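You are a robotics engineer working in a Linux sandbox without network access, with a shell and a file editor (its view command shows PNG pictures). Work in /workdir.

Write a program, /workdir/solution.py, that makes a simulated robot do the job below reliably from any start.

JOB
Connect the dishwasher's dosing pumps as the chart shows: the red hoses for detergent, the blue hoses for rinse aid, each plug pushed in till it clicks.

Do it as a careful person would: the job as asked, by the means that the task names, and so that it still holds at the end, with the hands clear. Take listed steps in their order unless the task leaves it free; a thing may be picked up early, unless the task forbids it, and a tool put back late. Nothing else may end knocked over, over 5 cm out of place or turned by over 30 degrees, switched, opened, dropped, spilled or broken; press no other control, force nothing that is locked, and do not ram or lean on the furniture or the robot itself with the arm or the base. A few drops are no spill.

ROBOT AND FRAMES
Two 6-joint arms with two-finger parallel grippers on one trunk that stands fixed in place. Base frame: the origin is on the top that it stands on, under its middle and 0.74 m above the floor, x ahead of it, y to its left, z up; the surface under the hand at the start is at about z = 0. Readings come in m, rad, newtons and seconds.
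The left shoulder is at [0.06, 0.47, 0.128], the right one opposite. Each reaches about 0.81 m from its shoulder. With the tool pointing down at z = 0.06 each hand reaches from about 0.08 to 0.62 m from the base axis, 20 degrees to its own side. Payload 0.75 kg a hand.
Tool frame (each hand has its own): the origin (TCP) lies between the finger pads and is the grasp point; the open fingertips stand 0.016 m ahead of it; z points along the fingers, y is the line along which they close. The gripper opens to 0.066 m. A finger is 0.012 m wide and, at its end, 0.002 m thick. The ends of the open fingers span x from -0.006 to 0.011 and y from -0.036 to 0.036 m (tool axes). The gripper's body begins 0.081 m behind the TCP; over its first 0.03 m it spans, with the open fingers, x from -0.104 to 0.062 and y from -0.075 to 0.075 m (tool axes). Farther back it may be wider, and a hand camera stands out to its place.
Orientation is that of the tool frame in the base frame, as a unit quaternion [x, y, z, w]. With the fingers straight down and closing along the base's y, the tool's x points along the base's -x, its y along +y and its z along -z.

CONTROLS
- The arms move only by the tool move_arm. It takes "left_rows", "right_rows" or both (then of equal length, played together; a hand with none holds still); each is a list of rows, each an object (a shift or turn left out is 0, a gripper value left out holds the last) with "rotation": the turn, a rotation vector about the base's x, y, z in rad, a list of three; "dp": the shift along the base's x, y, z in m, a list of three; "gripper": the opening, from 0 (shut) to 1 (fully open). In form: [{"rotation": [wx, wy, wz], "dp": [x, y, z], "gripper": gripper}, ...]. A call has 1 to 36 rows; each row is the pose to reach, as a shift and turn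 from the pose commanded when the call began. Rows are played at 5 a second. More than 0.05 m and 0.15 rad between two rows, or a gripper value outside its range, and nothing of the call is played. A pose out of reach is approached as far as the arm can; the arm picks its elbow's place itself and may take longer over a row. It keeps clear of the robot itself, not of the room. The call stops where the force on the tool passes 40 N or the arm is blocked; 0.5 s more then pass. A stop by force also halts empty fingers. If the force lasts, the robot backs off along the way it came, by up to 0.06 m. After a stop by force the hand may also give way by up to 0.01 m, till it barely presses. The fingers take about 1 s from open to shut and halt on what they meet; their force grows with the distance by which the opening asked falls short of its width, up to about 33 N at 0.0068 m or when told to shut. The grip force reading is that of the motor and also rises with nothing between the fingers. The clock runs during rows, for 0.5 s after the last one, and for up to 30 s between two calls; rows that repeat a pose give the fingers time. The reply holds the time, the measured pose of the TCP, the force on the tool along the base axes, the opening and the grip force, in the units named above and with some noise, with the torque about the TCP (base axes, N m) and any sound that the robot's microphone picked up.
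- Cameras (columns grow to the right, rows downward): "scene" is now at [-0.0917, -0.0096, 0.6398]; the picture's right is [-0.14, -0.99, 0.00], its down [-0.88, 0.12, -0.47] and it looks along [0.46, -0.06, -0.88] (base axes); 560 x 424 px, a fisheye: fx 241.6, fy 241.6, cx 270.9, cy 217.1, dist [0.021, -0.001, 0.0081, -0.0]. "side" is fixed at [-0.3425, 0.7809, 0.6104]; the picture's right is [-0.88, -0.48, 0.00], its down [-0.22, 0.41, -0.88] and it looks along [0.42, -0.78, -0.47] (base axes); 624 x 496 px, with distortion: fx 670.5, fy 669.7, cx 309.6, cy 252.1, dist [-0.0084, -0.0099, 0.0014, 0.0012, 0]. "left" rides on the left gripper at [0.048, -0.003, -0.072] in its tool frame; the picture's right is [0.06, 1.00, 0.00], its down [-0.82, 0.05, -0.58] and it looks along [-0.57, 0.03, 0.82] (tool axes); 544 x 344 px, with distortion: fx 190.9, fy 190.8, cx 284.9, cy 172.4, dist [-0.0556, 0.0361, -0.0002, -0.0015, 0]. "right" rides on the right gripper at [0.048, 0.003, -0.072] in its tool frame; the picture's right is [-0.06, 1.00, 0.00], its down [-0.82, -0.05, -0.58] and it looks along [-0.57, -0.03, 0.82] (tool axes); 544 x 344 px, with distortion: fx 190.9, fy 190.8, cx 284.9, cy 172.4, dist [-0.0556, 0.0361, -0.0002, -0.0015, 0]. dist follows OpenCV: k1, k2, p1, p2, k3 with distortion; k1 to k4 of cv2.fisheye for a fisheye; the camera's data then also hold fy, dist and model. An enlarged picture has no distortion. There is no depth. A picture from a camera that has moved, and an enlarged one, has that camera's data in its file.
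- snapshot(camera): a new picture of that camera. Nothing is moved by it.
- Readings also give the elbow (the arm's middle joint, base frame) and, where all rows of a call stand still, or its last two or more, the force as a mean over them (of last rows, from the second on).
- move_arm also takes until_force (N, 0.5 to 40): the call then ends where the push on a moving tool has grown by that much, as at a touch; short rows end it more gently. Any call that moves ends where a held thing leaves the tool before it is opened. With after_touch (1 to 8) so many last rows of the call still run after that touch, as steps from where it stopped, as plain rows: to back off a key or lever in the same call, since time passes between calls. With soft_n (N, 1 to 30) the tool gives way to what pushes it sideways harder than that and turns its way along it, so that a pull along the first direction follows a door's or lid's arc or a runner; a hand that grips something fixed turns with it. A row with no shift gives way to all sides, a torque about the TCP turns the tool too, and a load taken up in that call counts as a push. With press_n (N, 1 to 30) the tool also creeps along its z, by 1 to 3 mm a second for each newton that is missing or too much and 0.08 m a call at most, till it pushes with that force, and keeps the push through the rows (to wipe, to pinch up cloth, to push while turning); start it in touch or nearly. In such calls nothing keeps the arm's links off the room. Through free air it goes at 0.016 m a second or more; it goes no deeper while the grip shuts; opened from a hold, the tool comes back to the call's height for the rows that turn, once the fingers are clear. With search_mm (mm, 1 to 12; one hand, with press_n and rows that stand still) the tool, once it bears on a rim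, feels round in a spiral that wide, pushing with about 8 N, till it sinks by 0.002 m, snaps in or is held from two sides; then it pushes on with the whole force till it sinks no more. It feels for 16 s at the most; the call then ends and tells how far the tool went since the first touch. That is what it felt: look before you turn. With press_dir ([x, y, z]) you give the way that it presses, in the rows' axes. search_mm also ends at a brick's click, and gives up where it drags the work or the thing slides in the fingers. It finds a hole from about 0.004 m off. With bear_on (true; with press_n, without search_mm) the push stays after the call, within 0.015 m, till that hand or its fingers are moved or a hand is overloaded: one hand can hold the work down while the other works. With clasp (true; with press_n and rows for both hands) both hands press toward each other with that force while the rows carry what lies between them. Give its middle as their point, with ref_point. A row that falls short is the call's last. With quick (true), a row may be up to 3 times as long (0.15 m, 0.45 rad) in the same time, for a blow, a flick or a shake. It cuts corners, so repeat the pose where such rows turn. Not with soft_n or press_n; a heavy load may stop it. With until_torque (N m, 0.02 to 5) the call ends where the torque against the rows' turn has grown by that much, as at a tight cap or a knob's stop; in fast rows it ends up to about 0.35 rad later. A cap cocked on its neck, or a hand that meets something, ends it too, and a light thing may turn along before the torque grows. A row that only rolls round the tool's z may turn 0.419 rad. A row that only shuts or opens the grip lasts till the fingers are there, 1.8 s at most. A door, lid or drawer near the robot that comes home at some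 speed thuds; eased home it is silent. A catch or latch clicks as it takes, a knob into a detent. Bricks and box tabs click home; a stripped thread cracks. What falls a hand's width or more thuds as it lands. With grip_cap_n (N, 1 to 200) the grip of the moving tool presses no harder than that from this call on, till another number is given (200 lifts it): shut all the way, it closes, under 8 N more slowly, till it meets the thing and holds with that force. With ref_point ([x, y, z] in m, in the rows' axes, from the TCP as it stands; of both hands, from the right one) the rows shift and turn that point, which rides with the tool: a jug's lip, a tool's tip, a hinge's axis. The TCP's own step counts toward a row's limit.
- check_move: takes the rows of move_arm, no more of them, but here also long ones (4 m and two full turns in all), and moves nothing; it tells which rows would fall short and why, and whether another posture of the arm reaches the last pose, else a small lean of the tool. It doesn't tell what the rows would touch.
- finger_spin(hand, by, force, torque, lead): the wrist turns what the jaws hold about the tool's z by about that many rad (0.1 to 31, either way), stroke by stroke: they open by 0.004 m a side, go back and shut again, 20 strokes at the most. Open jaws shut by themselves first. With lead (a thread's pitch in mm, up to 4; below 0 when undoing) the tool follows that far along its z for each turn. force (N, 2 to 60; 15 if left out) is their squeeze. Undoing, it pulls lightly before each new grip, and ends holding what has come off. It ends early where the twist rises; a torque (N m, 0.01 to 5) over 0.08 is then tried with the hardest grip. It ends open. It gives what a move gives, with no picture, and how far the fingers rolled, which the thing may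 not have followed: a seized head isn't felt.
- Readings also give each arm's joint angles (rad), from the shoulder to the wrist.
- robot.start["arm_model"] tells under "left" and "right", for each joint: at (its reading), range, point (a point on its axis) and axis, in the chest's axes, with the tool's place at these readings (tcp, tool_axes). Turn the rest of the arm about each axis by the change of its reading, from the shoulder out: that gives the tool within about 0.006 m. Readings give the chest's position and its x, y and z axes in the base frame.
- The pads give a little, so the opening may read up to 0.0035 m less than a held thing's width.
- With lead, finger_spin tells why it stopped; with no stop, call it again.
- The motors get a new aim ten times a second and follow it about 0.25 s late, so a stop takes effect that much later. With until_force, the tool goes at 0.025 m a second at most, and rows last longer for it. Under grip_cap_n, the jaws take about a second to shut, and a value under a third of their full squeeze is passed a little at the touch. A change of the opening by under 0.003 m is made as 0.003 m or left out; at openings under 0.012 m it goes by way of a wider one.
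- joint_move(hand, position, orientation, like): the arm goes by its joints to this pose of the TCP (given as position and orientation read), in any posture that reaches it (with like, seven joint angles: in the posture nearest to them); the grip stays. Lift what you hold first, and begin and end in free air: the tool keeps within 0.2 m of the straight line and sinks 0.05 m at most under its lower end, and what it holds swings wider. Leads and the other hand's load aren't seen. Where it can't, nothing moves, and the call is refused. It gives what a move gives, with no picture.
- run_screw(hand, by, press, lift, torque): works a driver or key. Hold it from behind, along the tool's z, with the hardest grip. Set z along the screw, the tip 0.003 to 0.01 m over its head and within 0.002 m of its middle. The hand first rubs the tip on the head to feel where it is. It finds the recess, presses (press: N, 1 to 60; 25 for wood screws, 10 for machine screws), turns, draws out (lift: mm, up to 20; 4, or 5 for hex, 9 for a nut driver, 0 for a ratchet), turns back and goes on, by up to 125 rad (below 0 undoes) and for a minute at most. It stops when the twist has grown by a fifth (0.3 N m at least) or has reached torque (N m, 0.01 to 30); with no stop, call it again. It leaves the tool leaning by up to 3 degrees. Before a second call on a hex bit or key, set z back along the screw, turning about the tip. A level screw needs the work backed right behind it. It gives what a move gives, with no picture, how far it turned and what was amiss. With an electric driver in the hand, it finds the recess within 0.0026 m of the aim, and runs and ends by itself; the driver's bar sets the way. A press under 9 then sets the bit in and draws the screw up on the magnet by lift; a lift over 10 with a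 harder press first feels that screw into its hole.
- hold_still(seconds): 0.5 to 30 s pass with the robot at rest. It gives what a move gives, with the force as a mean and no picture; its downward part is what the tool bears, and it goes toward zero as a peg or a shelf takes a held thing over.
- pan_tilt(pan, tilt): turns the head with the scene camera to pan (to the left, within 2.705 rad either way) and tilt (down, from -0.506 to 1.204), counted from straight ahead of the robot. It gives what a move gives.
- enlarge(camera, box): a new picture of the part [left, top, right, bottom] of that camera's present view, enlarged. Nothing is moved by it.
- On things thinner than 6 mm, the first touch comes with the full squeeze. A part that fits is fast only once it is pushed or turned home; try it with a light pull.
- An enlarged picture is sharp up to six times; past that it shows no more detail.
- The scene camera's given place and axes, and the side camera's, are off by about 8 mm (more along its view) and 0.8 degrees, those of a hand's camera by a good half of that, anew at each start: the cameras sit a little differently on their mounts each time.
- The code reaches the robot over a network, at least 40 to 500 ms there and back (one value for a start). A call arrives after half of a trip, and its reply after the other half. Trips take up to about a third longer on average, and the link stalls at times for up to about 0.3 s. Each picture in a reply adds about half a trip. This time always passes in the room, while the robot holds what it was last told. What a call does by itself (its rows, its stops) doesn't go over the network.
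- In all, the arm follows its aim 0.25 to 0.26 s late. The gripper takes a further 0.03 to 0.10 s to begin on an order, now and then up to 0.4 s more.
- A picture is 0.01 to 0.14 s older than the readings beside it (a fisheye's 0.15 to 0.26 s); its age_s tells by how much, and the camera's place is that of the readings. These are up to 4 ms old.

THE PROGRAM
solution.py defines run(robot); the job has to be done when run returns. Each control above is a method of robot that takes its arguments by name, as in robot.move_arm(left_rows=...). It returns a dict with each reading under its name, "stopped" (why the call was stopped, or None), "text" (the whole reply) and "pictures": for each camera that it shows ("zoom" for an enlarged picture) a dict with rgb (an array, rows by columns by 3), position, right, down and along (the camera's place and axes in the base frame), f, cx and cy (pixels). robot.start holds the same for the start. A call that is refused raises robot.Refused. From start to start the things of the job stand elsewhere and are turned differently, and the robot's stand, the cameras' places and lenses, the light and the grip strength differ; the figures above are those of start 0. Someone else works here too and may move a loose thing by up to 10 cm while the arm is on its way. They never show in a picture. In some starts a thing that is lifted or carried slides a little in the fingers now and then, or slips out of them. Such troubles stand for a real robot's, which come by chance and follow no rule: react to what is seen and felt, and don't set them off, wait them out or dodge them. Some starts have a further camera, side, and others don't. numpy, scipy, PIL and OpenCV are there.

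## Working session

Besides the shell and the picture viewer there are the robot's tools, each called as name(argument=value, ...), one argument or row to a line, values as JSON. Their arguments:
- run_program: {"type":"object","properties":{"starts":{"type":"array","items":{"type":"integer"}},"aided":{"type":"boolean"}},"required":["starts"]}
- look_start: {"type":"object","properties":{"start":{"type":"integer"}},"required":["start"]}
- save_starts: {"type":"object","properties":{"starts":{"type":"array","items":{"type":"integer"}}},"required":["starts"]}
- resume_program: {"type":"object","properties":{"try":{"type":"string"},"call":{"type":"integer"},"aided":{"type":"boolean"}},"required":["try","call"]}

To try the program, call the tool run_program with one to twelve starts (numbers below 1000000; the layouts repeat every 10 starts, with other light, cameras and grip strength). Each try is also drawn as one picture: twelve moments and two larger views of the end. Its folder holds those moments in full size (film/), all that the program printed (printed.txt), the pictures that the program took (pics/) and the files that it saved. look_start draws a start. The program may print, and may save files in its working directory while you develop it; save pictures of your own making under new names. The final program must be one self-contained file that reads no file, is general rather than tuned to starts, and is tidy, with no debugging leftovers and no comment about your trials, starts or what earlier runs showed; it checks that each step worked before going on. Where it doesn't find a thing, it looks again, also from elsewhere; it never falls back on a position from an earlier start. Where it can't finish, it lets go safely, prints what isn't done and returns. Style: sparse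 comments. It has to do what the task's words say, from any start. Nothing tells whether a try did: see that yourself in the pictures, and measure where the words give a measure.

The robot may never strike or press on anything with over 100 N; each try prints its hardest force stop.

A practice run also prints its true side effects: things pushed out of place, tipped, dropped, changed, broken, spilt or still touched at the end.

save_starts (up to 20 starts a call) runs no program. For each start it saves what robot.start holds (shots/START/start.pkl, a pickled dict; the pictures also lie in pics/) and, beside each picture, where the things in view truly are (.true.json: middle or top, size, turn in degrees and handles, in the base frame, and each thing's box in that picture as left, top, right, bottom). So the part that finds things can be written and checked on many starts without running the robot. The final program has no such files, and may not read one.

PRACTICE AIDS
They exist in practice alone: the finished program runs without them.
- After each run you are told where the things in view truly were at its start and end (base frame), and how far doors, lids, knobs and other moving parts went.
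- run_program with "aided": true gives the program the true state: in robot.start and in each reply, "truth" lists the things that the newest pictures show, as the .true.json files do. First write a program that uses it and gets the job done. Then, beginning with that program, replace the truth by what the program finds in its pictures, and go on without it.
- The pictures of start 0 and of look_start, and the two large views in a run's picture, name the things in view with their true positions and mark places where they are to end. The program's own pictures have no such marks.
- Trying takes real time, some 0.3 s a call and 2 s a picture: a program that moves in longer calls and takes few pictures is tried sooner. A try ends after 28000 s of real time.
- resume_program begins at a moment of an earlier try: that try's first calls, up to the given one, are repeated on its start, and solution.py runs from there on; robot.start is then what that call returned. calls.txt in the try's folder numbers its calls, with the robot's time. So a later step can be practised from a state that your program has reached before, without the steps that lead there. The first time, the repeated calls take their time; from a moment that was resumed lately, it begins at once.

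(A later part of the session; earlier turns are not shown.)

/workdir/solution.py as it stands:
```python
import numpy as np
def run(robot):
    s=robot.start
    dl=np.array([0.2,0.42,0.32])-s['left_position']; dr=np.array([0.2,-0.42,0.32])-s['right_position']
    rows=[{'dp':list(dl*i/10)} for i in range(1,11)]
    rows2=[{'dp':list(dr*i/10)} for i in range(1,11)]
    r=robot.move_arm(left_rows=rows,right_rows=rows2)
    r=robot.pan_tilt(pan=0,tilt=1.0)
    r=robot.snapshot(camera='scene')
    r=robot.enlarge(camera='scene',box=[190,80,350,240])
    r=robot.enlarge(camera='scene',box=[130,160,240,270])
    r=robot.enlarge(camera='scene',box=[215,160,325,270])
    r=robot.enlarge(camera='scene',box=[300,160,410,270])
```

View /workdir/pics/a.png

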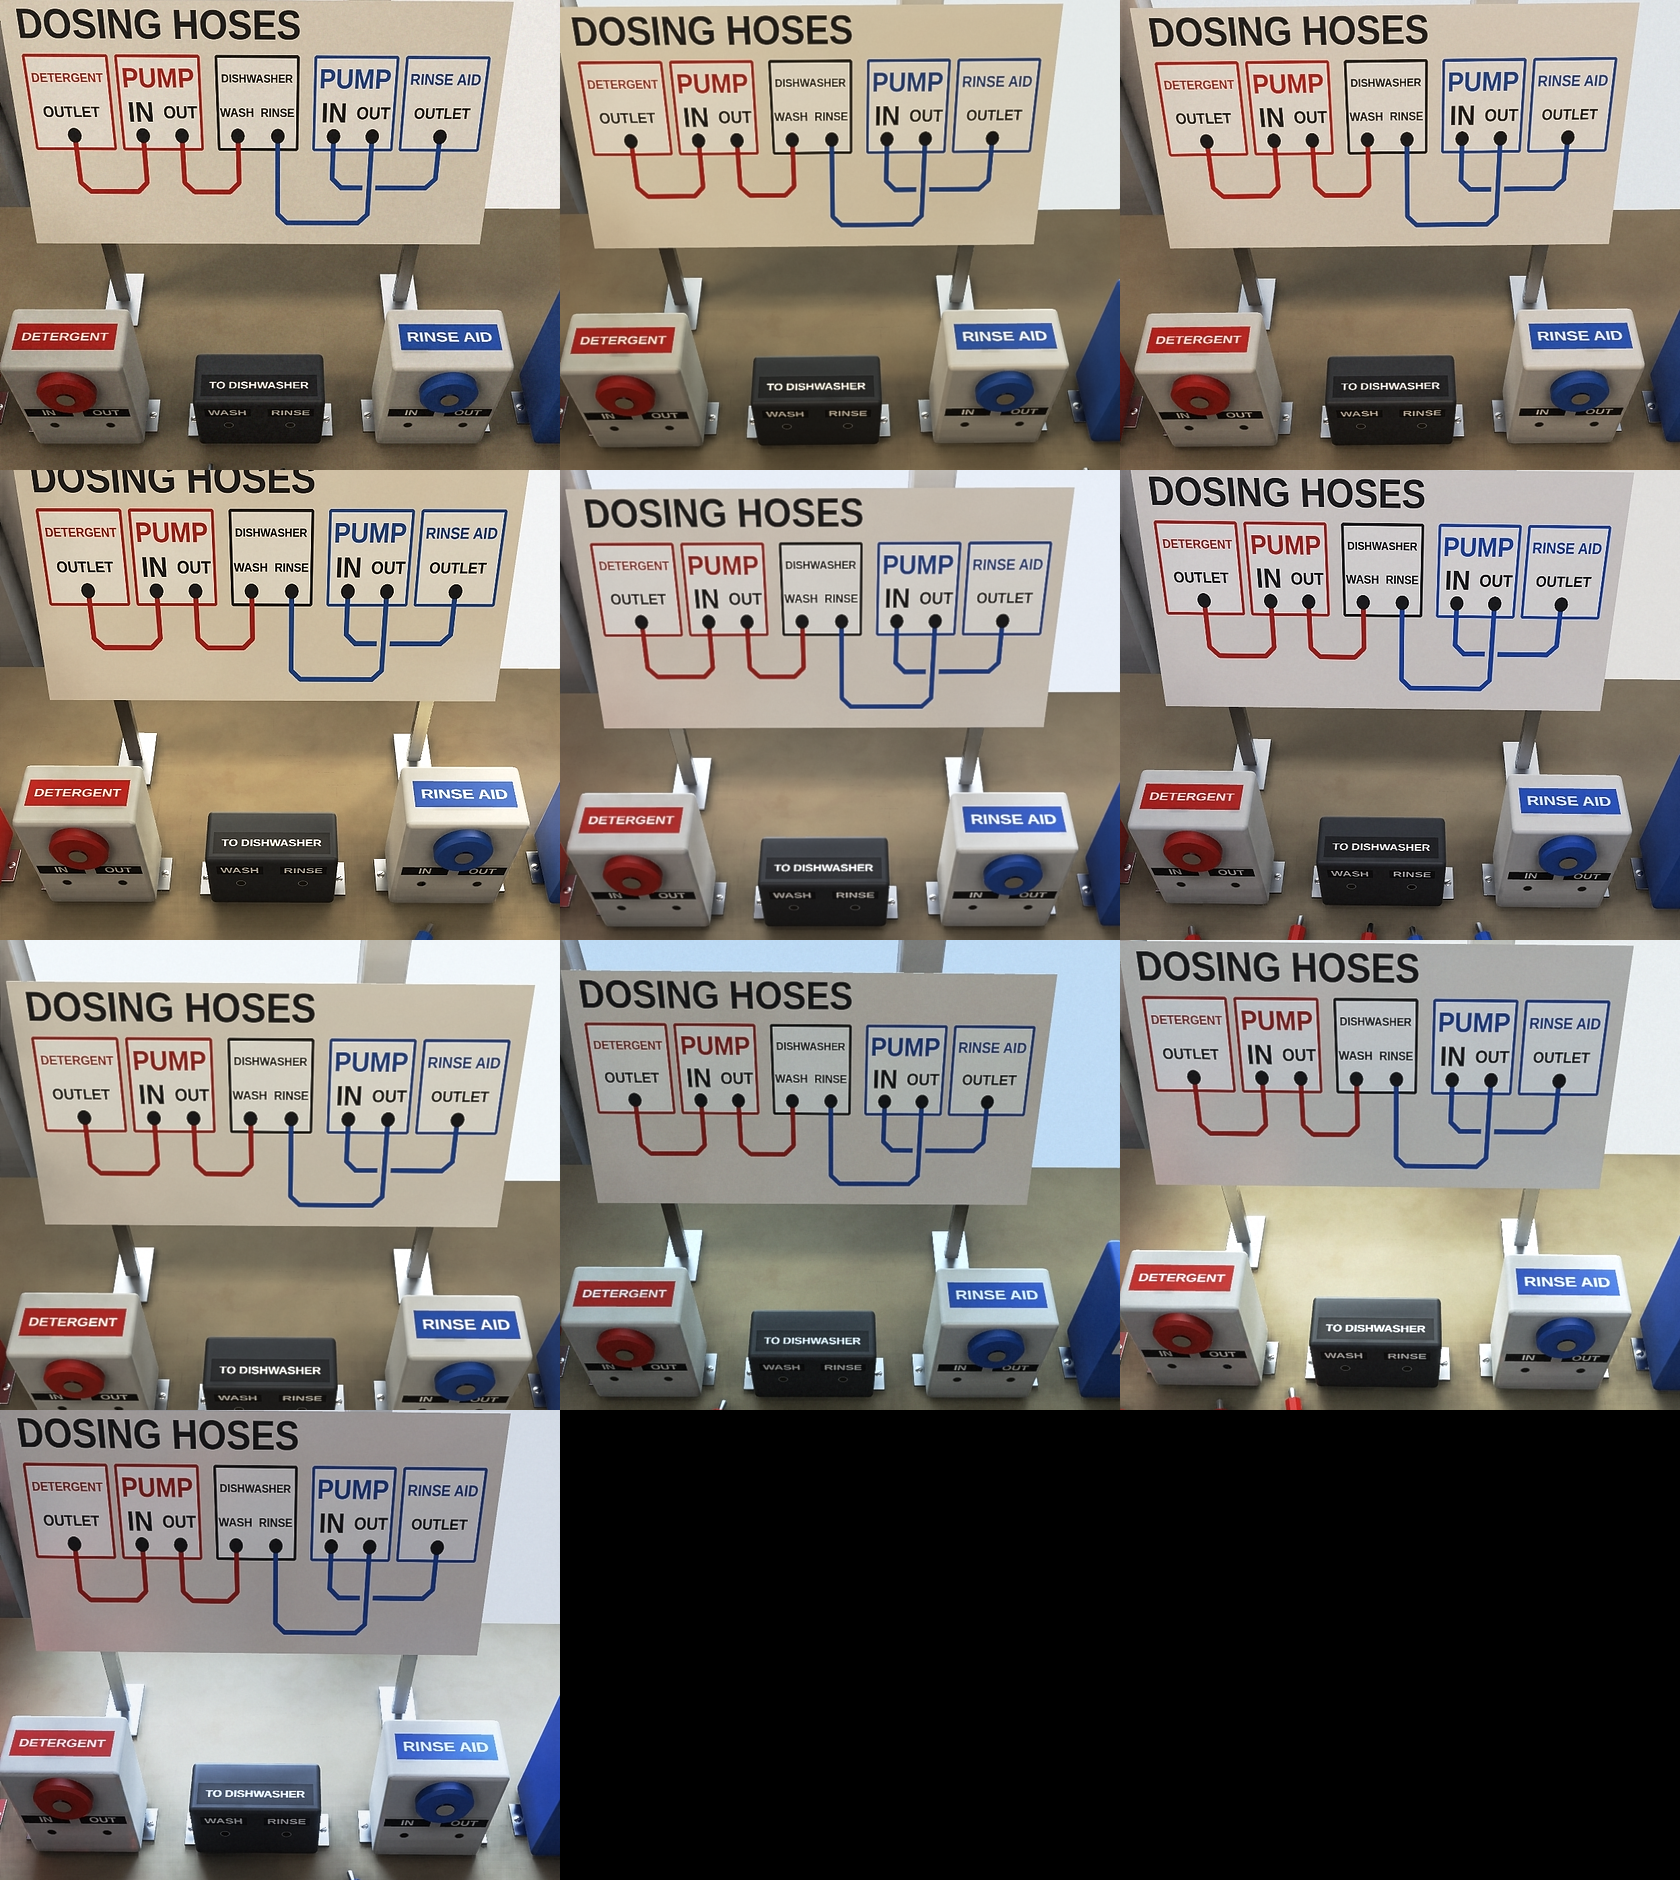

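```bash
mkdir -p /workdir/dev; cd /workdir; cat > dev/util.py <<'EOF'
import json, cv2, numpy as np
def load(path):
    d=json.load(open(path.replace('.png','.json')))
    p={k:(np.array(v) if isinstance(v,list) else v) for k,v in d.items()}
    p['rgb']=cv2.imread(path)[...,::-1].copy()
    return p
def ray(p,uv):
    uv=np.atleast_2d(np.array(uv,float))
    x=(uv[:,0]-p['cx'])/p['f']; y=(uv[:,1]-p['cy'])/p.get('fy',p['f'])
    return x[:,None]*p['right']+y[:,None]*p['down']+p['along']
def hit(p,uv,axis,val):
    d=ray(p,uv); t=(val-p['position'][axis])/d[:,axis]
    return p['position']+t[:,None]*d
def montage(ims,cols,path,size=None):
    if size: ims=[cv2.resize(i,size,interpolation=cv2.INTER_AREA) for i in ims]
    h=max(i.shape[0] for i in ims); w=max(i.shape[1] for i in ims)
    rows=-(-len(ims)//cols); M=np.zeros((rows*h,cols*w,3),np.uint8)
    for k,i in enumerate(ims):
        if i.ndim==2: i=np.dstack([i]*3)
        M[k//cols*h:k//cols*h+i.shape[0],k%cols*w:k%cols*w+i.shape[1]]=i
    cv2.imwrite(path,M[...,::-1])
EOF
python3 -c "
import sys; sys.path.insert(0,'dev')
from util import *
np.set_printoptions(precision=4,suppress=True)
k=560/600
p=load('runs/002_start0/pics/008_zoom.png')
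b=hit(p,np.array([[157,377],[372,377]])*k,2,0); print(b); X=b[0,0]
print(hit(p,np.array([[209,346],[317,346],[150,305],[376,305]])*k,0,X))
p=load('runs/002_start0/pics/007_zoom.png')
b=hit(p,np.array([[190,350],[320,350],[395,350],[538,350]])*k,2,0); print(b)
print(hit(p,np.array([[234,326],[417,325],[492,325],[95,235],[255,235],[348,245],[528,245]])*k,0,X))
p=load('runs/002_start0/pics/009_zoom.png')
print(hit(p,np.array([[50,325],[124,325],[305,325]])*k,0,X))
"

```

```text
[[ 0.3061  0.0867  0.    ]
 [ 0.3059 -0.0402  0.    ]]
[[ 0.3061  0.054   0.0344]
 [ 0.3061 -0.0075  0.0342]
 [ 0.3061  0.0835  0.0765]
 [ 0.3061 -0.0392  0.0762]]
[[0.3059 0.4081 0.    ]
 [0.3058 0.3091 0.    ]
 [0.3057 0.252  0.    ]
 [0.3055 0.1431 0.    ]]
[[0.3061 0.3613 0.034 ]
 [0.3061 0.2267 0.0351]
 [0.3061 0.1717 0.0349]
 [0.3061 0.4076 0.1451]
 [0.3061 0.3043 0.1449]
 [0.3061 0.2475 0.1339]
 [0.3061 0.1296 0.1336]]
[[ 0.3061 -0.125   0.0346]
 [ 0.3061 -0.1791  0.0345]
 [ 0.3061 -0.3115  0.0342]]
```

```bash
cd /workdir; cat > dev/base.py <<'EOF'
import numpy as np, cv2, pickle
from scipy.spatial.transform import Rotation as Rot
np.set_printoptions(precision=4,suppress=True,linewidth=160)
DOWN=np.diag([-1.,1,-1])
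def ori(yaw,tilt):
    return Rot.from_euler('z',yaw,degrees=True).as_matrix()@Rot.from_euler('y',-tilt,degrees=True).as_matrix()@DOWN
class Arm:
    def __init__(s,robot,h):
        s.robot=robot; s.h=h; s.read(robot.start); s.cp=s.p.copy(); s.cR=s.R.copy()
    def read(s,r):
        s.r=r; s.p=np.array(r[s.h+'_position']); s.R=Rot.from_quat(r[s.h+'_orientation']).as_matrix(); s.F=np.array(r[s.h+'_wrist_force']); s.w=r[s.h+'_width']
    def go(s,p=None,R=None,g=None,step=0.03,hold=0,**kw):
        p=s.cp if p is None else np.array(p,float); R=s.cR if R is None else R
        d=p-s.cp; w=Rot.from_matrix(R@s.cR.T).as_rotvec()
        n=int(max(1,np.ceil(np.linalg.norm(d)/step),np.ceil(np.linalg.norm(w)/0.12)))
        rows=[{'dp':list(d*i/n),'rotation':list(w*i/n)} for i in list(range(1,n+1))+[n]*hold]
        if g is not None:
            for r in rows: r['gripper']=g
        r=s.robot.move_arm(**{s.h+'_rows':rows},**kw); s.read(r); s.cp=p; s.cR=R
        print(s.h,'cmd',p,'err',(s.p-p)*1000,'rot',np.degrees(Rot.from_matrix(s.R@R.T).as_rotvec()).round(2),'F',s.F,'w',s.w,r['stopped'])
        return r
EOF
cat dev/base.py > solution.py; cat >> solution.py <<'EOF'
def run(robot):
    L=Arm(robot,'left'); R=Arm(robot,'right')
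    R.go([0.2,-0.3,0.25])
    robot.pan_tilt(pan=0,tilt=1.0)
    L.go([0.24,0.3,0.2],ori(0,35))
    def shots(h):
        robot.snapshot(camera=h)
        robot.enlarge(camera=h,box=[165,60,405,290])
    for y in (0.33,0.2,0.03):
        L.go([0.24,y,0.06],hold=2); shots('left')
    L.go([0.2,0.3,0.25])
    R.go([0.24,-0.3,0.2],ori(0,35))
    for y in (-0.31,-0.17,-0.01):
        R.go([0.24,y,0.06],hold=2); shots('right')
    R.go(g=0.2,hold=3); shots('right')
    print(R.r['text'])
EOF
```

```text
(no output)
```

run_program(
  starts=[0],
)

```text
start 0: the program ran to its end; ended at 27 s after 26 calls; force stops 0; side effects: none; picture: runs/004_start0/film.png
truly, at the start (base frame, m): red hose middle [0.1, 0.283, 0.004]; red hose plug middle [0.201, 0.345, 0.007], turned -76.0 degrees; red hose plug middle [0.219, 0.275, 0.007], turned -76.0 degrees; red hose middle [0.081, 0.16, 0.004]; red hose plug middle [0.199, 0.17, 0.007], turned -103.0 degrees; red hose plug middle [0.183, 0.1, 0.007], turned -103.0 degrees; blue hose middle [0.122, -0.278, 0.004]; blue hose plug middle [0.24, -0.293, 0.007], turned -115.0 degrees; blue hose plug middle [0.209, -0.359, 0.007], turned -115.0 degrees; blue hose middle [0.134, 0.043, 0.004]; blue hose plug middle [0.25, 0.07, 0.007], turned -94.0 degrees; blue hose plug middle [0.244, -0.001, 0.007], turned -94.0 degrees
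truly, at the end (base frame, m): red hose middle [0.1, 0.283, 0.004]; red hose plug middle [0.201, 0.345, 0.007], turned -76.0 degrees; red hose plug middle [0.219, 0.275, 0.007], turned -76.0 degrees; red hose middle [0.081, 0.16, 0.004]; red hose plug middle [0.199, 0.17, 0.007], turned -103.0 degrees; red hose plug middle [0.183, 0.1, 0.007], turned -103.0 degrees; blue hose middle [0.122, -0.278, 0.004]; blue hose plug middle [0.24, -0.293, 0.007], turned -115.0 degrees; blue hose plug middle [0.209, -0.359, 0.007], turned -115.0 degrees; blue hose middle [0.134, 0.043, 0.004]; blue hose plug middle [0.25, 0.07, 0.007], turned -94.0 degrees; blue hose plug middle [0.244, -0.001, 0.007], turned -94.0 degrees
right cmd [ 0.2  -0.3   0.25] err [-0.6  0.4  6.5] rot [ 0.8  -0.34 -0.  ] F [5.2 8.3 5.5] w 0.0661 None
left cmd [0.24 0.3  0.2 ] err [-1.   1.2  2.7] rot [ 0.43 -0.02 -0.22] F [ 3.8 -9.   5.4] w 0.0661 None
left cmd [0.24 0.33 0.06] err [-3.1  1.1  7.5] rot [-0.7  -0.75 -0.46] F [-3.6 -1.2  7.9] w 0.0661 None
left cmd [0.24 0.2  0.06] err [-2.5  6.4  4.8] rot [-0.08 -0.53 -0.51] F [-0.8 11.   0.4] w 0.0661 None
left cmd [0.24 0.03 0.06] err [-1.6  5.5  1.7] rot [-0.15 -0.53 -0.29] F [-0.6 16.1 -0.5] w 0.0661 None
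left cmd [0.2  0.3  0.25] err [-1.8 -2.2  2.2] rot [-0.01 -0.75 -0.72] F [ 0.2 -6.4  2. ] w 0.0661 None
right cmd [ 0.24 -0.3   0.2 ] err [-1.7 -3.2  6.4] rot [-0.06  0.31  0.58] F [4.5 8.8 5.8] w 0.0661 None
right cmd [ 0.24 -0.31  0.06] err [-1.  -2.  10.4] rot [ 1.06 -0.53  0.82] F [-1.8  1.6  7.2] w 0.0661 None
right cmd [ 0.24 -0.17  0.06] err [-0.7 -8.5  5.3] rot [ 0.41 -0.17  0.61] F [ -0.3 -12.3  -0.5] w 0.0661 None
right cmd [ 0.24 -0.01  0.06] err [-1.  -8.   3.2] rot [ 0.19 -0.28  0.54] F [ -0.6 -16.3  -0.4] w 0.0661 None
right cmd [ 0.24 -0.01  0.06] err [-1.  -6.9  3.7] rot [-0.03 -0.53  0.47] F [ 0.1 -2.5  2.8] w 0.0137 None
t: 26.6
left_position: [0.1983, 0.3005, 0.2523]
left_orientation: [0.004, 0.952, -0.001, 0.306]
left_wrist_force: [-0.1, -4.5, 0.7]
left_mean force: [0.18, -5.52, 0.77]
left_torque: [-0.16, -0.13, -0.14]
left_width: 0.0661
left_finger_force: 0.1
left_joint angles: [1.44, -0.635, 0.0, 2.173, -0.614, 1.517, 1.438]
left_elbow: [0.0429, 0.599, 0.4051]
right_position: [0.239, -0.0169, 0.0637]
right_orientation: [-0.004, 0.952, 0.001, 0.305]
right_wrist_force: [0.1, -2.5, 2.8]
right_mean force: [-0.3, -6.15, 1.98]
right_torque: [-0.29, 0.05, -0.24]
right_width: 0.0137
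right_finger_force: 0.1
right_joint angles: [1.433, 0.48, 0.0, 1.578, -0.702, 1.096, 1.758]
right_elbow: [0.0859, -0.2811, 0.3668]
right joints allow a turn about the tool's z of: [1.222, -4.712]
chest position: [0.0001, -0.0, 0.1278]
chest axes: [[1.0, 0.0, 0.0], [0.0, 1.0, 0.0], [0.0, 0.0, 1.0]]
head pan, tilt: [-0.002, 1.0]
```

```bash
cd /workdir; python3 -c "
import sys,glob; sys.path.insert(0,'dev')
from util import *
fs=sorted(glob.glob('runs/004_start0/pics/*.png'))[4:]
print([f.split('/')[-1] for f in fs])
ps=[load(f) for f in fs]
print({k:v for k,v in ps[1].items() if k!='rgb'},ps[1]['rgb'].shape)
montage([p['rgb'][::-1,::-1] for p in ps[0::2]]+[ps[1]['rgb'][::-1,::-1],ps[-1]['rgb'][::-1,::-1]],3,'pics/a.png')
"

```

```text
['006_left.png', '007_zoom.png', '009_left.png', '010_zoom.png', '013_left.png', '014_zoom.png', '019_right.png', '020_zoom.png', '022_right.png', '023_zoom.png', '026_right.png', '027_zoom.png', '029_right.png', '030_zoom.png']
{'position': array([0.1572, 0.3304, 0.0971]), 'right': array([-0.0415,  0.9981, -0.0457]), 'down': array([0.3268, 0.0568, 0.9434]), 'along': array([ 0.9442,  0.0242, -0.3285]), 'f': 279.9, 'cx': 270.9, 'cy': 168.7, 'age_s': 0.028} (346, 544, 3)
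```

View /workdir/pics/a.png

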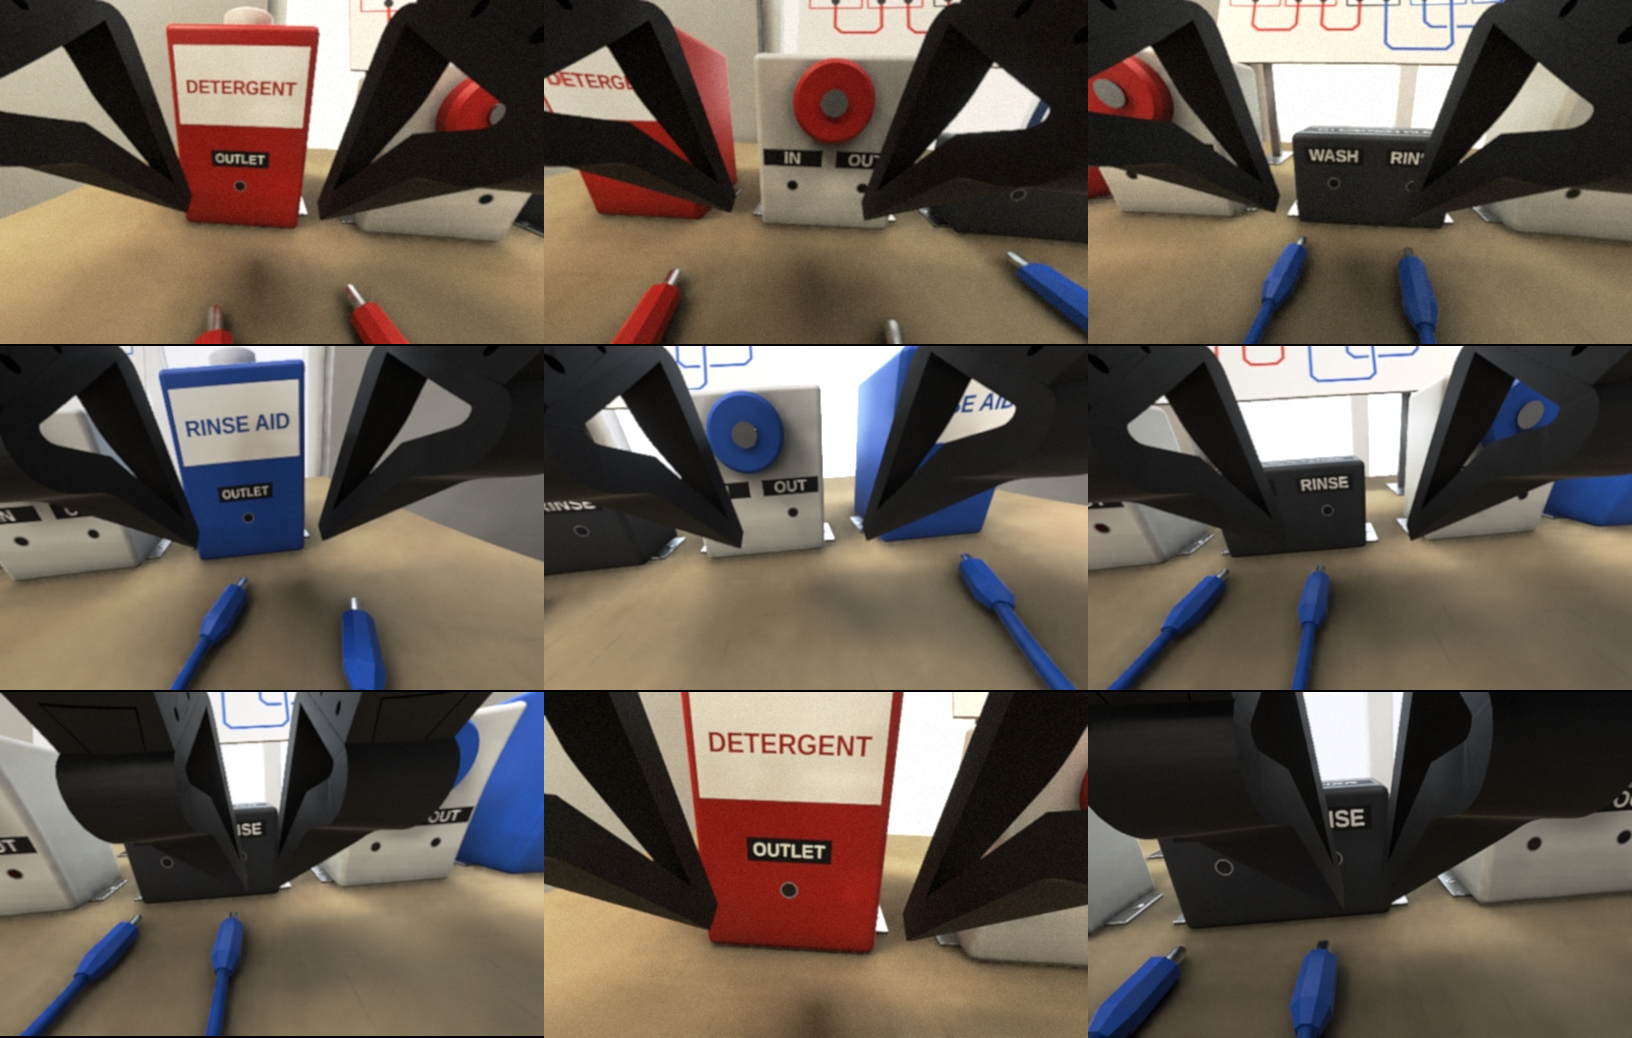

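```bash
cd /workdir; cat dev/base.py > solution.py; cat >> solution.py <<'EOF'
def plug(r,near):
    ps=[t for t in r['truth'] if 'plug' in t['name']]
    t=min(ps,key=lambda t:np.linalg.norm(np.array(t['centre'])-near)); return t['centre'],t['yaw'],t['tilt']
def run(robot):
    L=Arm(robot,'left'); R=Arm(robot,'right')
    R.go([0.2,-0.3,0.25])
    robot.pan_tilt(pan=0,tilt=1.0)
    def shots(h='left'):
        r=robot.snapshot(camera=h)
        robot.enlarge(camera=h,box=[205,90,365,190])
        print('plug',plug(r,L.p),'tcp',L.p)
    def settle(p,n=3,**k):
        p=np.array(p)
        L.go(p,hold=1,**k)
        for i in range(n): L.go(L.cp+(p-L.p),hold=1)
    c=np.array([0.199,0.17,0.007]); O=ori(-13,30); a=np.array([np.cos(np.radians(-13)),np.sin(np.radians(-13)),0])
    tip=c-0.004*a
    L.go(tip-0.14*O[:,2],O,g=0.55)
    settle(tip-0.05*O[:,2],2); shots()
    settle(tip-0.025*O[:,2],2); shots()
    settle(tip-0.014*O[:,2],2); shots()
    L.go(g=0,hold=5); print(L.r['left_finger_force']); shots()
    L.go(L.cp+[0,0,0.04],hold=1); shots()
    L.go([0.24,0.172,0.055],ori(0,30)); settle([0.25,0.172,0.048],3); shots()
    robot.enlarge(camera='scene',box=[170,190,240,260])
    robot.enlarge(camera='side',box=[90,270,250,400])
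EOF
```

```text
(no output)
```

run_program(
  starts=[0],
  aided=true,
)

```text
start 0: the program ran to its end; ended at 26 s after 33 calls; force stops 0; side effects: dose red hose1 a is still touched; picture: runs/005_start0/film.png
truly, at the start (base frame, m): red hose middle [0.1, 0.283, 0.004]; red hose plug middle [0.201, 0.345, 0.007], turned -76.0 degrees; red hose plug middle [0.219, 0.275, 0.007], turned -76.0 degrees; red hose middle [0.081, 0.16, 0.004]; red hose plug middle [0.199, 0.17, 0.007], turned -103.0 degrees; red hose plug middle [0.183, 0.1, 0.007], turned -103.0 degrees; blue hose middle [0.122, -0.278, 0.004]; blue hose plug middle [0.24, -0.293, 0.007], turned -115.0 degrees; blue hose plug middle [0.209, -0.359, 0.007], turned -115.0 degrees; blue hose middle [0.134, 0.043, 0.004]; blue hose plug middle [0.25, 0.07, 0.007], turned -94.0 degrees; blue hose plug middle [0.244, -0.001, 0.007], turned -94.0 degrees
truly, at the end (base frame, m): red hose middle [0.1, 0.283, 0.004]; red hose plug middle [0.201, 0.345, 0.007], turned -76.0 degrees; red hose plug middle [0.219, 0.275, 0.007], turned -76.0 degrees; red hose middle [0.128, 0.171, 0.013]; red hose plug middle [0.262, 0.175, 0.037], turned -90.0 degrees; red hose plug middle [0.2, 0.087, 0.008], turned -113.0 degrees; blue hose middle [0.122, -0.278, 0.004]; blue hose plug middle [0.24, -0.293, 0.007], turned -115.0 degrees; blue hose plug middle [0.209, -0.359, 0.007], turned -115.0 degrees; blue hose middle [0.134, 0.043, 0.004]; blue hose plug middle [0.25, 0.07, 0.007], turned -94.0 degrees; blue hose plug middle [0.244, -0.001, 0.007], turned -94.0 degrees
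right cmd [ 0.2  -0.3   0.25] err [-0.6  0.9  6.4] rot [ 0.8  -0.34 -0.  ] F [5.2 8.4 5.5] w 0.0661 None
left cmd [0.1269 0.1866 0.1282] err [0.2034 1.0536 6.5564] rot [-0.52 -0.03  0.27] F [-0.4 -1.6  6.6] w 0.0361 None
left cmd [0.1707 0.1765 0.0503] err [-0.8433  0.4764  5.9987] rot [-0.63 -0.41 -0.36] F [-1.8 -2.1  6.6] w 0.0361 None
left cmd [0.1716 0.176  0.0443] err [-0.4865  0.9528  6.2975] rot [-0.66 -0.4  -0.25] F [-2.2 -1.8  6.7] w 0.0361 None
left cmd [0.1712 0.1756 0.044 ] err [-0.1298  1.7293  5.8962] rot [-0.58 -0.38 -0.1 ] F [-0.1  0.9  4.7] w 0.0361 None
plug ([0.199, 0.17, 0.007], -103.0, 90) tcp [0.1711 0.1773 0.0499]
left cmd [0.1829 0.1737 0.0287] err [-1.3229  0.7883  6.4494] rot [-0.64 -0.52 -0.36] F [-2.2 -1.4  7.2] w 0.0361 None
left cmd [0.1842 0.1729 0.0222] err [-1.3458  0.2766  6.7987] rot [-0.64 -0.52 -0.36] F [-1.7 -2.7  6.2] w 0.0361 None
left cmd [0.1843 0.1734 0.0219] err [-1.3687  0.0649  6.9481] rot [-0.64 -0.52 -0.36] F [-1.4 -1.7  6.9] w 0.0361 None
plug ([0.199, 0.17, 0.007], -103.0, 90) tcp [0.1829 0.1735 0.0288]
left cmd [0.1883 0.1725 0.0191] err [-1.2819  1.4255  6.0756] rot [-0.45 -0.54 -0.19] F [-1.6  0.8  7.1] w 0.0361 None
left cmd [0.1896 0.171  0.013 ] err [-1.6639  1.4511  6.0513] rot [-0.56 -0.53 -0.22] F [-1.5 -1.5  5.7] w 0.0361 None
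left cmd [0.1899 0.171  0.0131] err [-1.9458  1.5766  5.8269] rot [-0.56 -0.53 -0.22] F [-1.4  1.3  3.8] w 0.0361 None
plug ([0.199, 0.17, 0.007], -103.0, 90) tcp [0.188  0.1726 0.0189]
left cmd [0.1899 0.171  0.0131] err [-1.7458  1.3766  5.5269] rot [-0.63 -0.41 -0.36] F [-1.6 -2.4  5.9] w 0.0137 None
32.8
plug ([0.2, 0.174, 0.007], -103.0, 90) tcp [0.1882 0.1724 0.0186]
left cmd [0.1899 0.171  0.0531] err [-2.9458  6.3766 -5.2731] rot [ 0.83 -0.1  -0.34] F [ 1.6  0.5 -9.8] w 0.0137 None
plug ([0.198, 0.18, 0.036], -102.0, 89) tcp [0.187  0.1774 0.0478]
left cmd [0.24  0.172 0.055] err [-4.1  3.3  2.4] rot [ 0.22 -0.6  -1.25] F [-2.9 10.9 -0.4] w 0.0137 None
left cmd [0.25  0.172 0.048] err [-3.9  5.8  1.9] rot [ 0.45 -0.49 -0.35] F [-4.6  9.9  2.4] w 0.0137 None
left cmd [0.2539 0.1662 0.0461] err [-3.4  5.6  2.7] rot [ 0.56 -0.49 -0.32] F [-4.5  9.9  1.8] w 0.0137 None
left cmd [0.2534 0.1664 0.0453] err [-2.7  4.9  3.1] rot [ 0.48 -0.49 -0.46] F [-3.6  7.   2.9] w 0.0137 None
left cmd [0.2527 0.1671 0.0449] err [-1.9  4.2  3.5] rot [ 0.48 -0.49 -0.46] F [-3.3  7.2  3.7] w 0.0137 None
plug ([0.262, 0.176, 0.037], -90.0, 90) tcp [0.2508 0.1713 0.0484]
```

```bash
cd /workdir; python3 -c "
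import sys,glob; sys.path.insert(0,'dev')
from util import *
fs=sorted(glob.glob('runs/005_start0/pics/*.png'))[4:]
print([f.split('/')[-1] for f in fs])
ps=[load(f) for f in fs]
print({k:v for k,v in ps[1].items() if k!='rgb'},ps[1]['rgb'].shape)
montage([ps[i]['rgb'][::-1,::-1] for i in (0,1,3,5,7,9,10,11)]+[cv2.resize(ps[-1]['rgb'],(432,346))],3,'pics/a.png')
"

```

```text
['008_left.png', '009_zoom.png', '014_left.png', '015_zoom.png', '019_left.png', '020_zoom.png', '023_left.png', '024_zoom.png', '026_left.png', '027_zoom.png', '034_left.png', '035_zoom.png', '036_zoom.png', '037_zoom.png']
{'position': array([0.0956, 0.1936, 0.0868]), 'right': array([ 0.1778,  0.9834, -0.0364]), 'down': array([ 0.4132, -0.041 ,  0.9097]), 'along': array([ 0.8931, -0.1768, -0.4136]), 'f': 639.0, 'cx': 270.9, 'cy': 283.3, 'age_s': 0.026} (346, 544, 3)
```

View /workdir/pics/a.png

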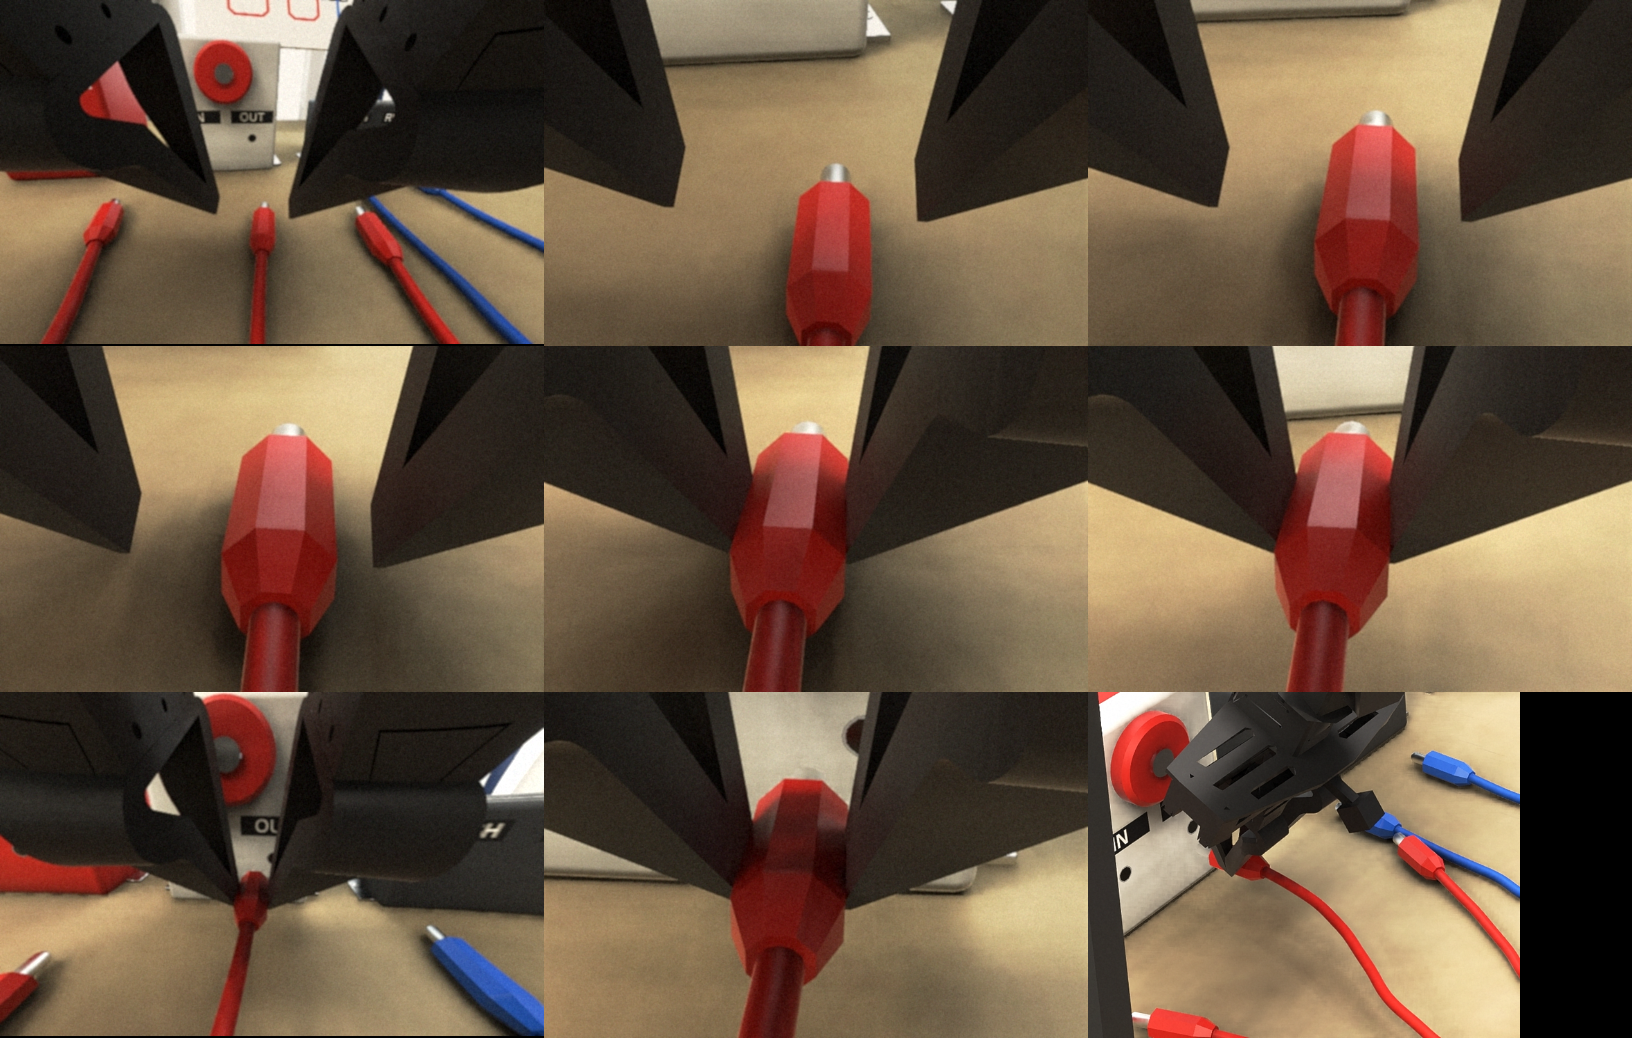

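```bash
cd /workdir; tail -4 runs/005_start0/calls.txt; cat dev/base.py > solution.py; cat >> solution.py <<'EOF'
def plug(r,near):
    ps=[t for t in r['truth'] if 'plug' in t['name']]
    t=min(ps,key=lambda t:np.linalg.norm(np.array(t['centre'])-near)); return t['centre'],t['yaw'],t['tilt']
def run(robot):
    L=Arm(robot,'left'); L.cp=np.array([0.2527,0.1671,0.0449]); L.cR=ori(0,30)
    def shots(h='left'):
        r=robot.enlarge(camera=h,box=[225,110,345,185])
        print('plug',plug(r,L.p),'tcp',L.p)
    def settle(p,n=3,**k):
        p=np.array(p)
        for i in range(n): L.go(L.cp+(p-L.p),hold=1); print('   ',plug(L.r,L.p))
    settle([0.262,0.162,0.0515],5); shots()
    r=L.go(L.cp+[0.012,0,0],step=0.003); print(plug(r,L.p)); shots()
    for i in range(6):
        r=L.go(L.cp+[0.005,0,0],step=0.002); print(plug(r,L.p), [l for l in r['text'].split('\n') if 'sound' in l or 'hear' in l])
    print(r['text']); print(r.keys())
    shots()
EOF
```

```text
30 25.3 s snapshot
31 25.4 s enlarge
32 25.5 s enlarge
33 25.7 s enlarge
```

resume_program(
  try="005_start0",
  call=33,
  aided=true,
)

```text
start 0: the program ran to its end; ended at 40 s after 15 calls; force stops 1, the hardest at 40 N; side effects: dose red hose1 a is still touched; picture: runs/006_start0/film.png
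truly, at the start (base frame, m): red hose middle [0.1, 0.283, 0.004]; red hose plug middle [0.201, 0.345, 0.007], turned -76.0 degrees; red hose plug middle [0.219, 0.275, 0.007], turned -76.0 degrees; red hose middle [0.081, 0.16, 0.004]; red hose plug middle [0.199, 0.17, 0.007], turned -103.0 degrees; red hose plug middle [0.183, 0.1, 0.007], turned -103.0 degrees; blue hose middle [0.122, -0.278, 0.004]; blue hose plug middle [0.24, -0.293, 0.007], turned -115.0 degrees; blue hose plug middle [0.209, -0.359, 0.007], turned -115.0 degrees; blue hose middle [0.134, 0.043, 0.004]; blue hose plug middle [0.25, 0.07, 0.007], turned -94.0 degrees; blue hose plug middle [0.244, -0.001, 0.007], turned -94.0 degrees
truly, at the end (base frame, m): red hose middle [0.1, 0.283, 0.004]; red hose plug middle [0.201, 0.345, 0.007], turned -76.0 degrees; red hose plug middle [0.219, 0.275, 0.007], turned -76.0 degrees; red hose middle [0.142, 0.171, 0.012]; red hose plug middle [0.276, 0.165, 0.034], turned -91.0 degrees; red hose plug middle [0.206, 0.085, 0.008], turned -114.0 degrees; blue hose middle [0.122, -0.278, 0.004]; blue hose plug middle [0.24, -0.293, 0.007], turned -115.0 degrees; blue hose plug middle [0.209, -0.359, 0.007], turned -115.0 degrees; blue hose middle [0.135, 0.042, 0.004]; blue hose plug middle [0.251, 0.068, 0.007], turned -94.0 degrees; blue hose plug middle [0.244, -0.001, 0.007], turned -94.0 degrees
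039], -90.0, 89) tcp [0.2653 0.1638 0.051 ]
left cmd [0.2809 0.1593 0.0504] err [-15.2   2.9  -0.7] rot [ 0.37  0.57 -0.49] F [-23.3  14.6   5.7] w 0.0137 None
([0.276, 0.167, 0.038], -89.0, 89) []
left cmd [0.2859 0.1593 0.0504] err [-20.3   2.4  -1.1] rot [ 0.18  0.93 -0.66] F [-28.7  16.    6. ] w 0.0137 None
([0.276, 0.166, 0.037], -89.0, 88) []
left cmd [0.2909 0.1593 0.0504] err [-24.5   1.8  -3.1] rot [ 0.32  1.51 -0.75] F [-35.2  18.2   7.9] w 0.0137 None
([0.276, 0.165, 0.035], -90.0, 91) []
left cmd [0.2959 0.1593 0.0504] err [-29.4   1.3  -3.6] rot [ 0.18  1.76 -0.66] F [ 1.4 -1.9 -0.3] w 0.0137 stopped in row 3 (left hand): the force on the tool passed its limit at 40 N (the readings are from after the stop); the commanded pose is now the measured one
([0.276, 0.165, 0.035], -90.0, 91) []
left cmd [0.3009 0.1593 0.0504] err [-34.7   1.4  -3.8] rot [ 0.27  1.76 -1.  ] F [-7.2  1.9  2.7] w 0.0137 None
([0.276, 0.165, 0.035], -90.0, 91) []
left cmd [0.3059 0.1593 0.0504] err [-39.5   1.4  -4.2] rot [ 0.33  2.09 -1.22] F [-14.9   7.4   2. ] w 0.0137 None
([0.276, 0.165, 0.034], -91.0, 91) []
t: 39.6
left_position: [0.2664, 0.1607, 0.0462]
left_orientation: [0.011, 0.97, 0.0, 0.241]
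left_wrist_force: [-14.9, 7.4, 2.0]
left_torque: [0.49, -0.12, 0.22]
left_width: 0.0137
left_finger_force: 32.8
left_joint angles: [1.22, 0.136, 0.0, 2.138, -0.658, 0.798, 1.648]
left_elbow: [0.0941, 0.3761, 0.4169]
right_position: [0.1975, -0.3029, 0.2557]
right_orientation: [0.001, 1.0, -0.002, -0.003]
right_wrist_force: [1.5, 0.3, 0.2]
right_torque: [0.03, 0.02, 0.03]
right_width: 0.0661
right_finger_force: 0.2
right_joint angles: [0.881, -0.463, 0.0, 1.925, 0.002, 1.686, 0.881]
right_elbow: [0.0089, -0.5318, 0.4231]
left joints allow a turn about the tool's z of: [4.712, -1.396]
chest position: [0.0001, -0.0, 0.1278]
chest axes: [[1.0, 0.0, 0.0], [0.0, 1.0, 0.0], [0.0, 0.0, 1.0]]
head pan, tilt: [0.002, 1.0]
stops so far: 1, the hardest at 40 N
dict_keys(['stopped', 'text', 't', 'left_position', 'left_orientation', 'left_wrist_force', 'left_torque', 'left_width', 'left_finger_force', 'left_joint angles', 'left_elbow', 'right_position', 'right_orientation', 'right_wrist_force', 'right_torque', 'right_width', 'right_finger_force', 'right_joint angles', 'right_elbow', "left joints allow a turn about the tool's z of", 'chest position', 'chest axes', 'head pan, tilt', 'stops so far', 'truth', 'pictures'])
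plug ([0.276, 0.165, 0.034], -91.0, 91) tcp [0.2664 0.1607 0.0462]
```

```bash
cd /workdir; head -16 runs/006_start0/printed.txt; python3 -c "
import sys,glob; sys.path.insert(0,'dev')
from util import *
fs=sorted(glob.glob('runs/006_start0/pics/*zoom.png'))[-3:]
print([f.split('/')[-1] for f in fs])
ps=[load(f) for f in fs]
print({k:v for k,v in ps[1].items() if k!='rgb'},ps[1]['rgb'].shape)
montage([p['rgb'][::-1,::-1] for p in ps],3,'pics/a.png')
"

```

```text
left cmd [0.264  0.1583 0.0478] err [-3.   4.3  2.7] rot [ 0.4 -0.6 -0.6] F [-4.2 11.5  0.6] w 0.0137 None
    ([0.272, 0.167, 0.038], -90.0, 90)
left cmd [0.265  0.1577 0.0488] err [-2.9  3.8  2.1] rot [ 0.29 -0.6  -0.63] F [-4.5 11.2  0.1] w 0.0137 None
    ([0.273, 0.166, 0.039], -90.0, 90)
left cmd [0.2649 0.1582 0.0494] err [-2.4  3.3  1.6] rot [ 0.29 -0.49 -0.63] F [-2.6  7.2 -0.5] w 0.0137 None
    ([0.273, 0.166, 0.039], -90.0, 90)
left cmd [0.2644 0.1587 0.0499] err [-1.9  2.7  1.1] rot [ 0.29 -0.49 -0.63] F [-0.2  0.7  0.3] w 0.0137 None
    ([0.273, 0.166, 0.039], -90.0, 90)
left cmd [0.2639 0.1593 0.0504] err [-1.5  2.2  0.6] rot [ 0.26 -0.49 -0.52] F [ 1.2 -2.  -1.8] w 0.0137 None
    ([0.273, 0.166, 0.039], -90.0, 90)
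plug ([0.273, 0.166, 0.039], -90.0, 90) tcp [0.2624 0.1615 0.051 ]
left cmd [0.2759 0.1593 0.0504] err [-10.6   4.5   0.6] rot [ 0.62  0.09 -0.55] F [-14.3  11.4   2.3] w 0.0137 None
([0.276, 0.168, 0.039], -90.0, 89)
plug ([0.276, 0.168, 0.039], -90.0, 89) tcp [0.2653 0.1638 0.051 ]
left cmd [0.2809 0.1593 0.0504] err [-15.2   2.9  -0.7] rot [ 0.37  0.57 -0.49] F [-23.3  14.6   5.7] w 0.0137 None
([0.276, 0.167, 0.038], -89.0, 89) []
['045_zoom.png', '047_zoom.png', '055_zoom.png']
{'position': array([0.1888, 0.1623, 0.0884]), 'right': array([-0.0418,  0.9989, -0.0179]), 'down': array([0.4213, 0.0339, 0.9063]), 'along': array([ 0.906 ,  0.0304, -0.4222]), 'f': 856.7, 'cx': 270.9, 'cy': 285.9, 'age_s': 0.028} (346, 544, 3)
```

View /workdir/pics/a.png

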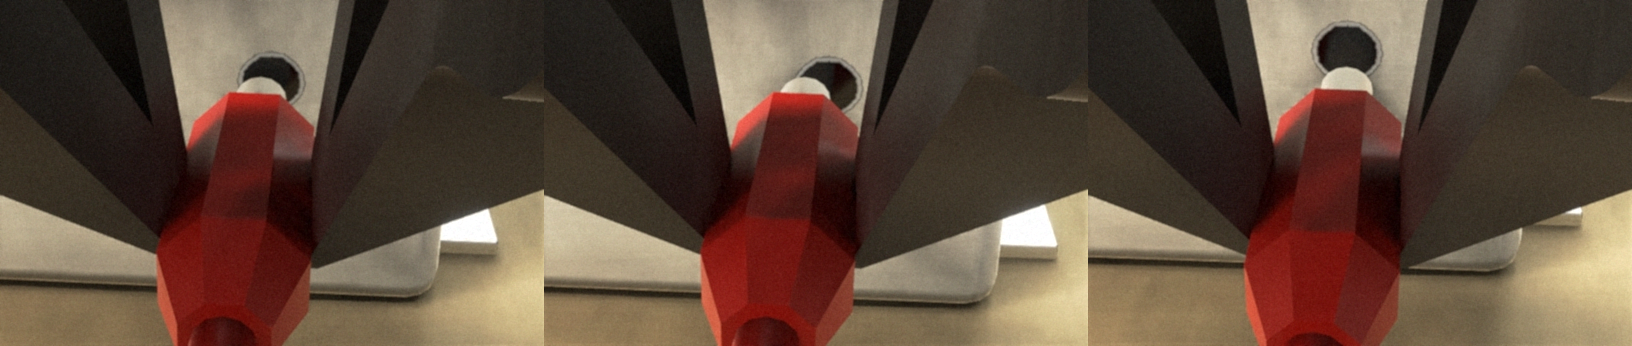

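```bash
cd /workdir; cat >> dev/base.py <<'EOF'
J=[0,1,3,4,5,6]
class Chain:
    def __init__(s,start,h):
        m=start['arm_model'][h]; o=np.array(start['chest position'])
        s.q0=np.array(m['at'])[J]; s.pt=np.array(m['point'])[J]+o
        s.ax=np.array(m['axis'])[J]; s.ax/=np.linalg.norm(s.ax,axis=1)[:,None]
        s.p0=np.array(m['tcp'])+o; s.R0=Rot.from_matrix(np.array(m['tool_axes']).T).as_matrix()
    def fk(s,q):
        R=np.eye(3); t=np.zeros(3); A=[];P=[]
        for a,c,d in zip(s.ax,s.pt,q-s.q0):
            A.append(R@a); P.append(R@c+t)
            Q=Rot.from_rotvec(a*d).as_matrix(); t=t+R@(c-Q@c); R=R@Q
        p=R@s.p0+t; A=np.array(A)
        return p,R@s.R0,np.vstack([np.cross(A,p-np.array(P)).T,A.T])
    def ik(s,p,R,q):
        q=np.array(q,float)
        for i in range(20):
            p1,R1,Jm=s.fk(q); e=np.r_[p-p1,Rot.from_matrix(R@R1.T).as_rotvec()]
            q+=np.linalg.solve(Jm,e)
            if abs(e).max()<1e-6: break
        return q
EOF
cat dev/base.py > solution.py; cat >> solution.py <<'EOF'
def run(robot):
    import io,contextlib
    log=[]
    with contextlib.redirect_stdout(io.StringIO()):
      for h,ys in (('left',(0.35,0.05)),('right',(-0.17,))):
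        A=Arm(robot,h); C=Chain(robot.start,h)
        if h=='left': Arm2=Arm(robot,'right'); Arm2.go([0.2,-0.3,0.25]); A0=Arm2
        else: A=A0
        A.go([0.2,ys[0],0.2],ori(0,30))
        for y in ys:
            A.go([0.23,y,0.07],ori(0,30))
            q=lambda: np.array(A.r[h+'_joint angles'])[J]
            qc=C.ik(A.cp,A.cR,q())
            sg=np.array([1,1,-1,1,1,1])
            for k,(d,hold) in enumerate([(0.006,0)]*7+[(-0.006,0)]*14+[(0.006,0)]*7+[(0,0),(0,10),(0,20),(0.04,0),(0,0),(0,5),(-0.04,2),(0,5)]):
                qc=qc+d*sg; p,R,_=C.fk(qc); A.go(p,R,hold=hold)
                log.append((h,y,qc.copy(),C.ik(A.p,A.R,q()),q(),A.F,A.r['t']))
        A.go([0.2,ys[0],0.2])
    pickle.dump(log,open('log.pkl','wb'))
EOF
```

```text
(no output)
```

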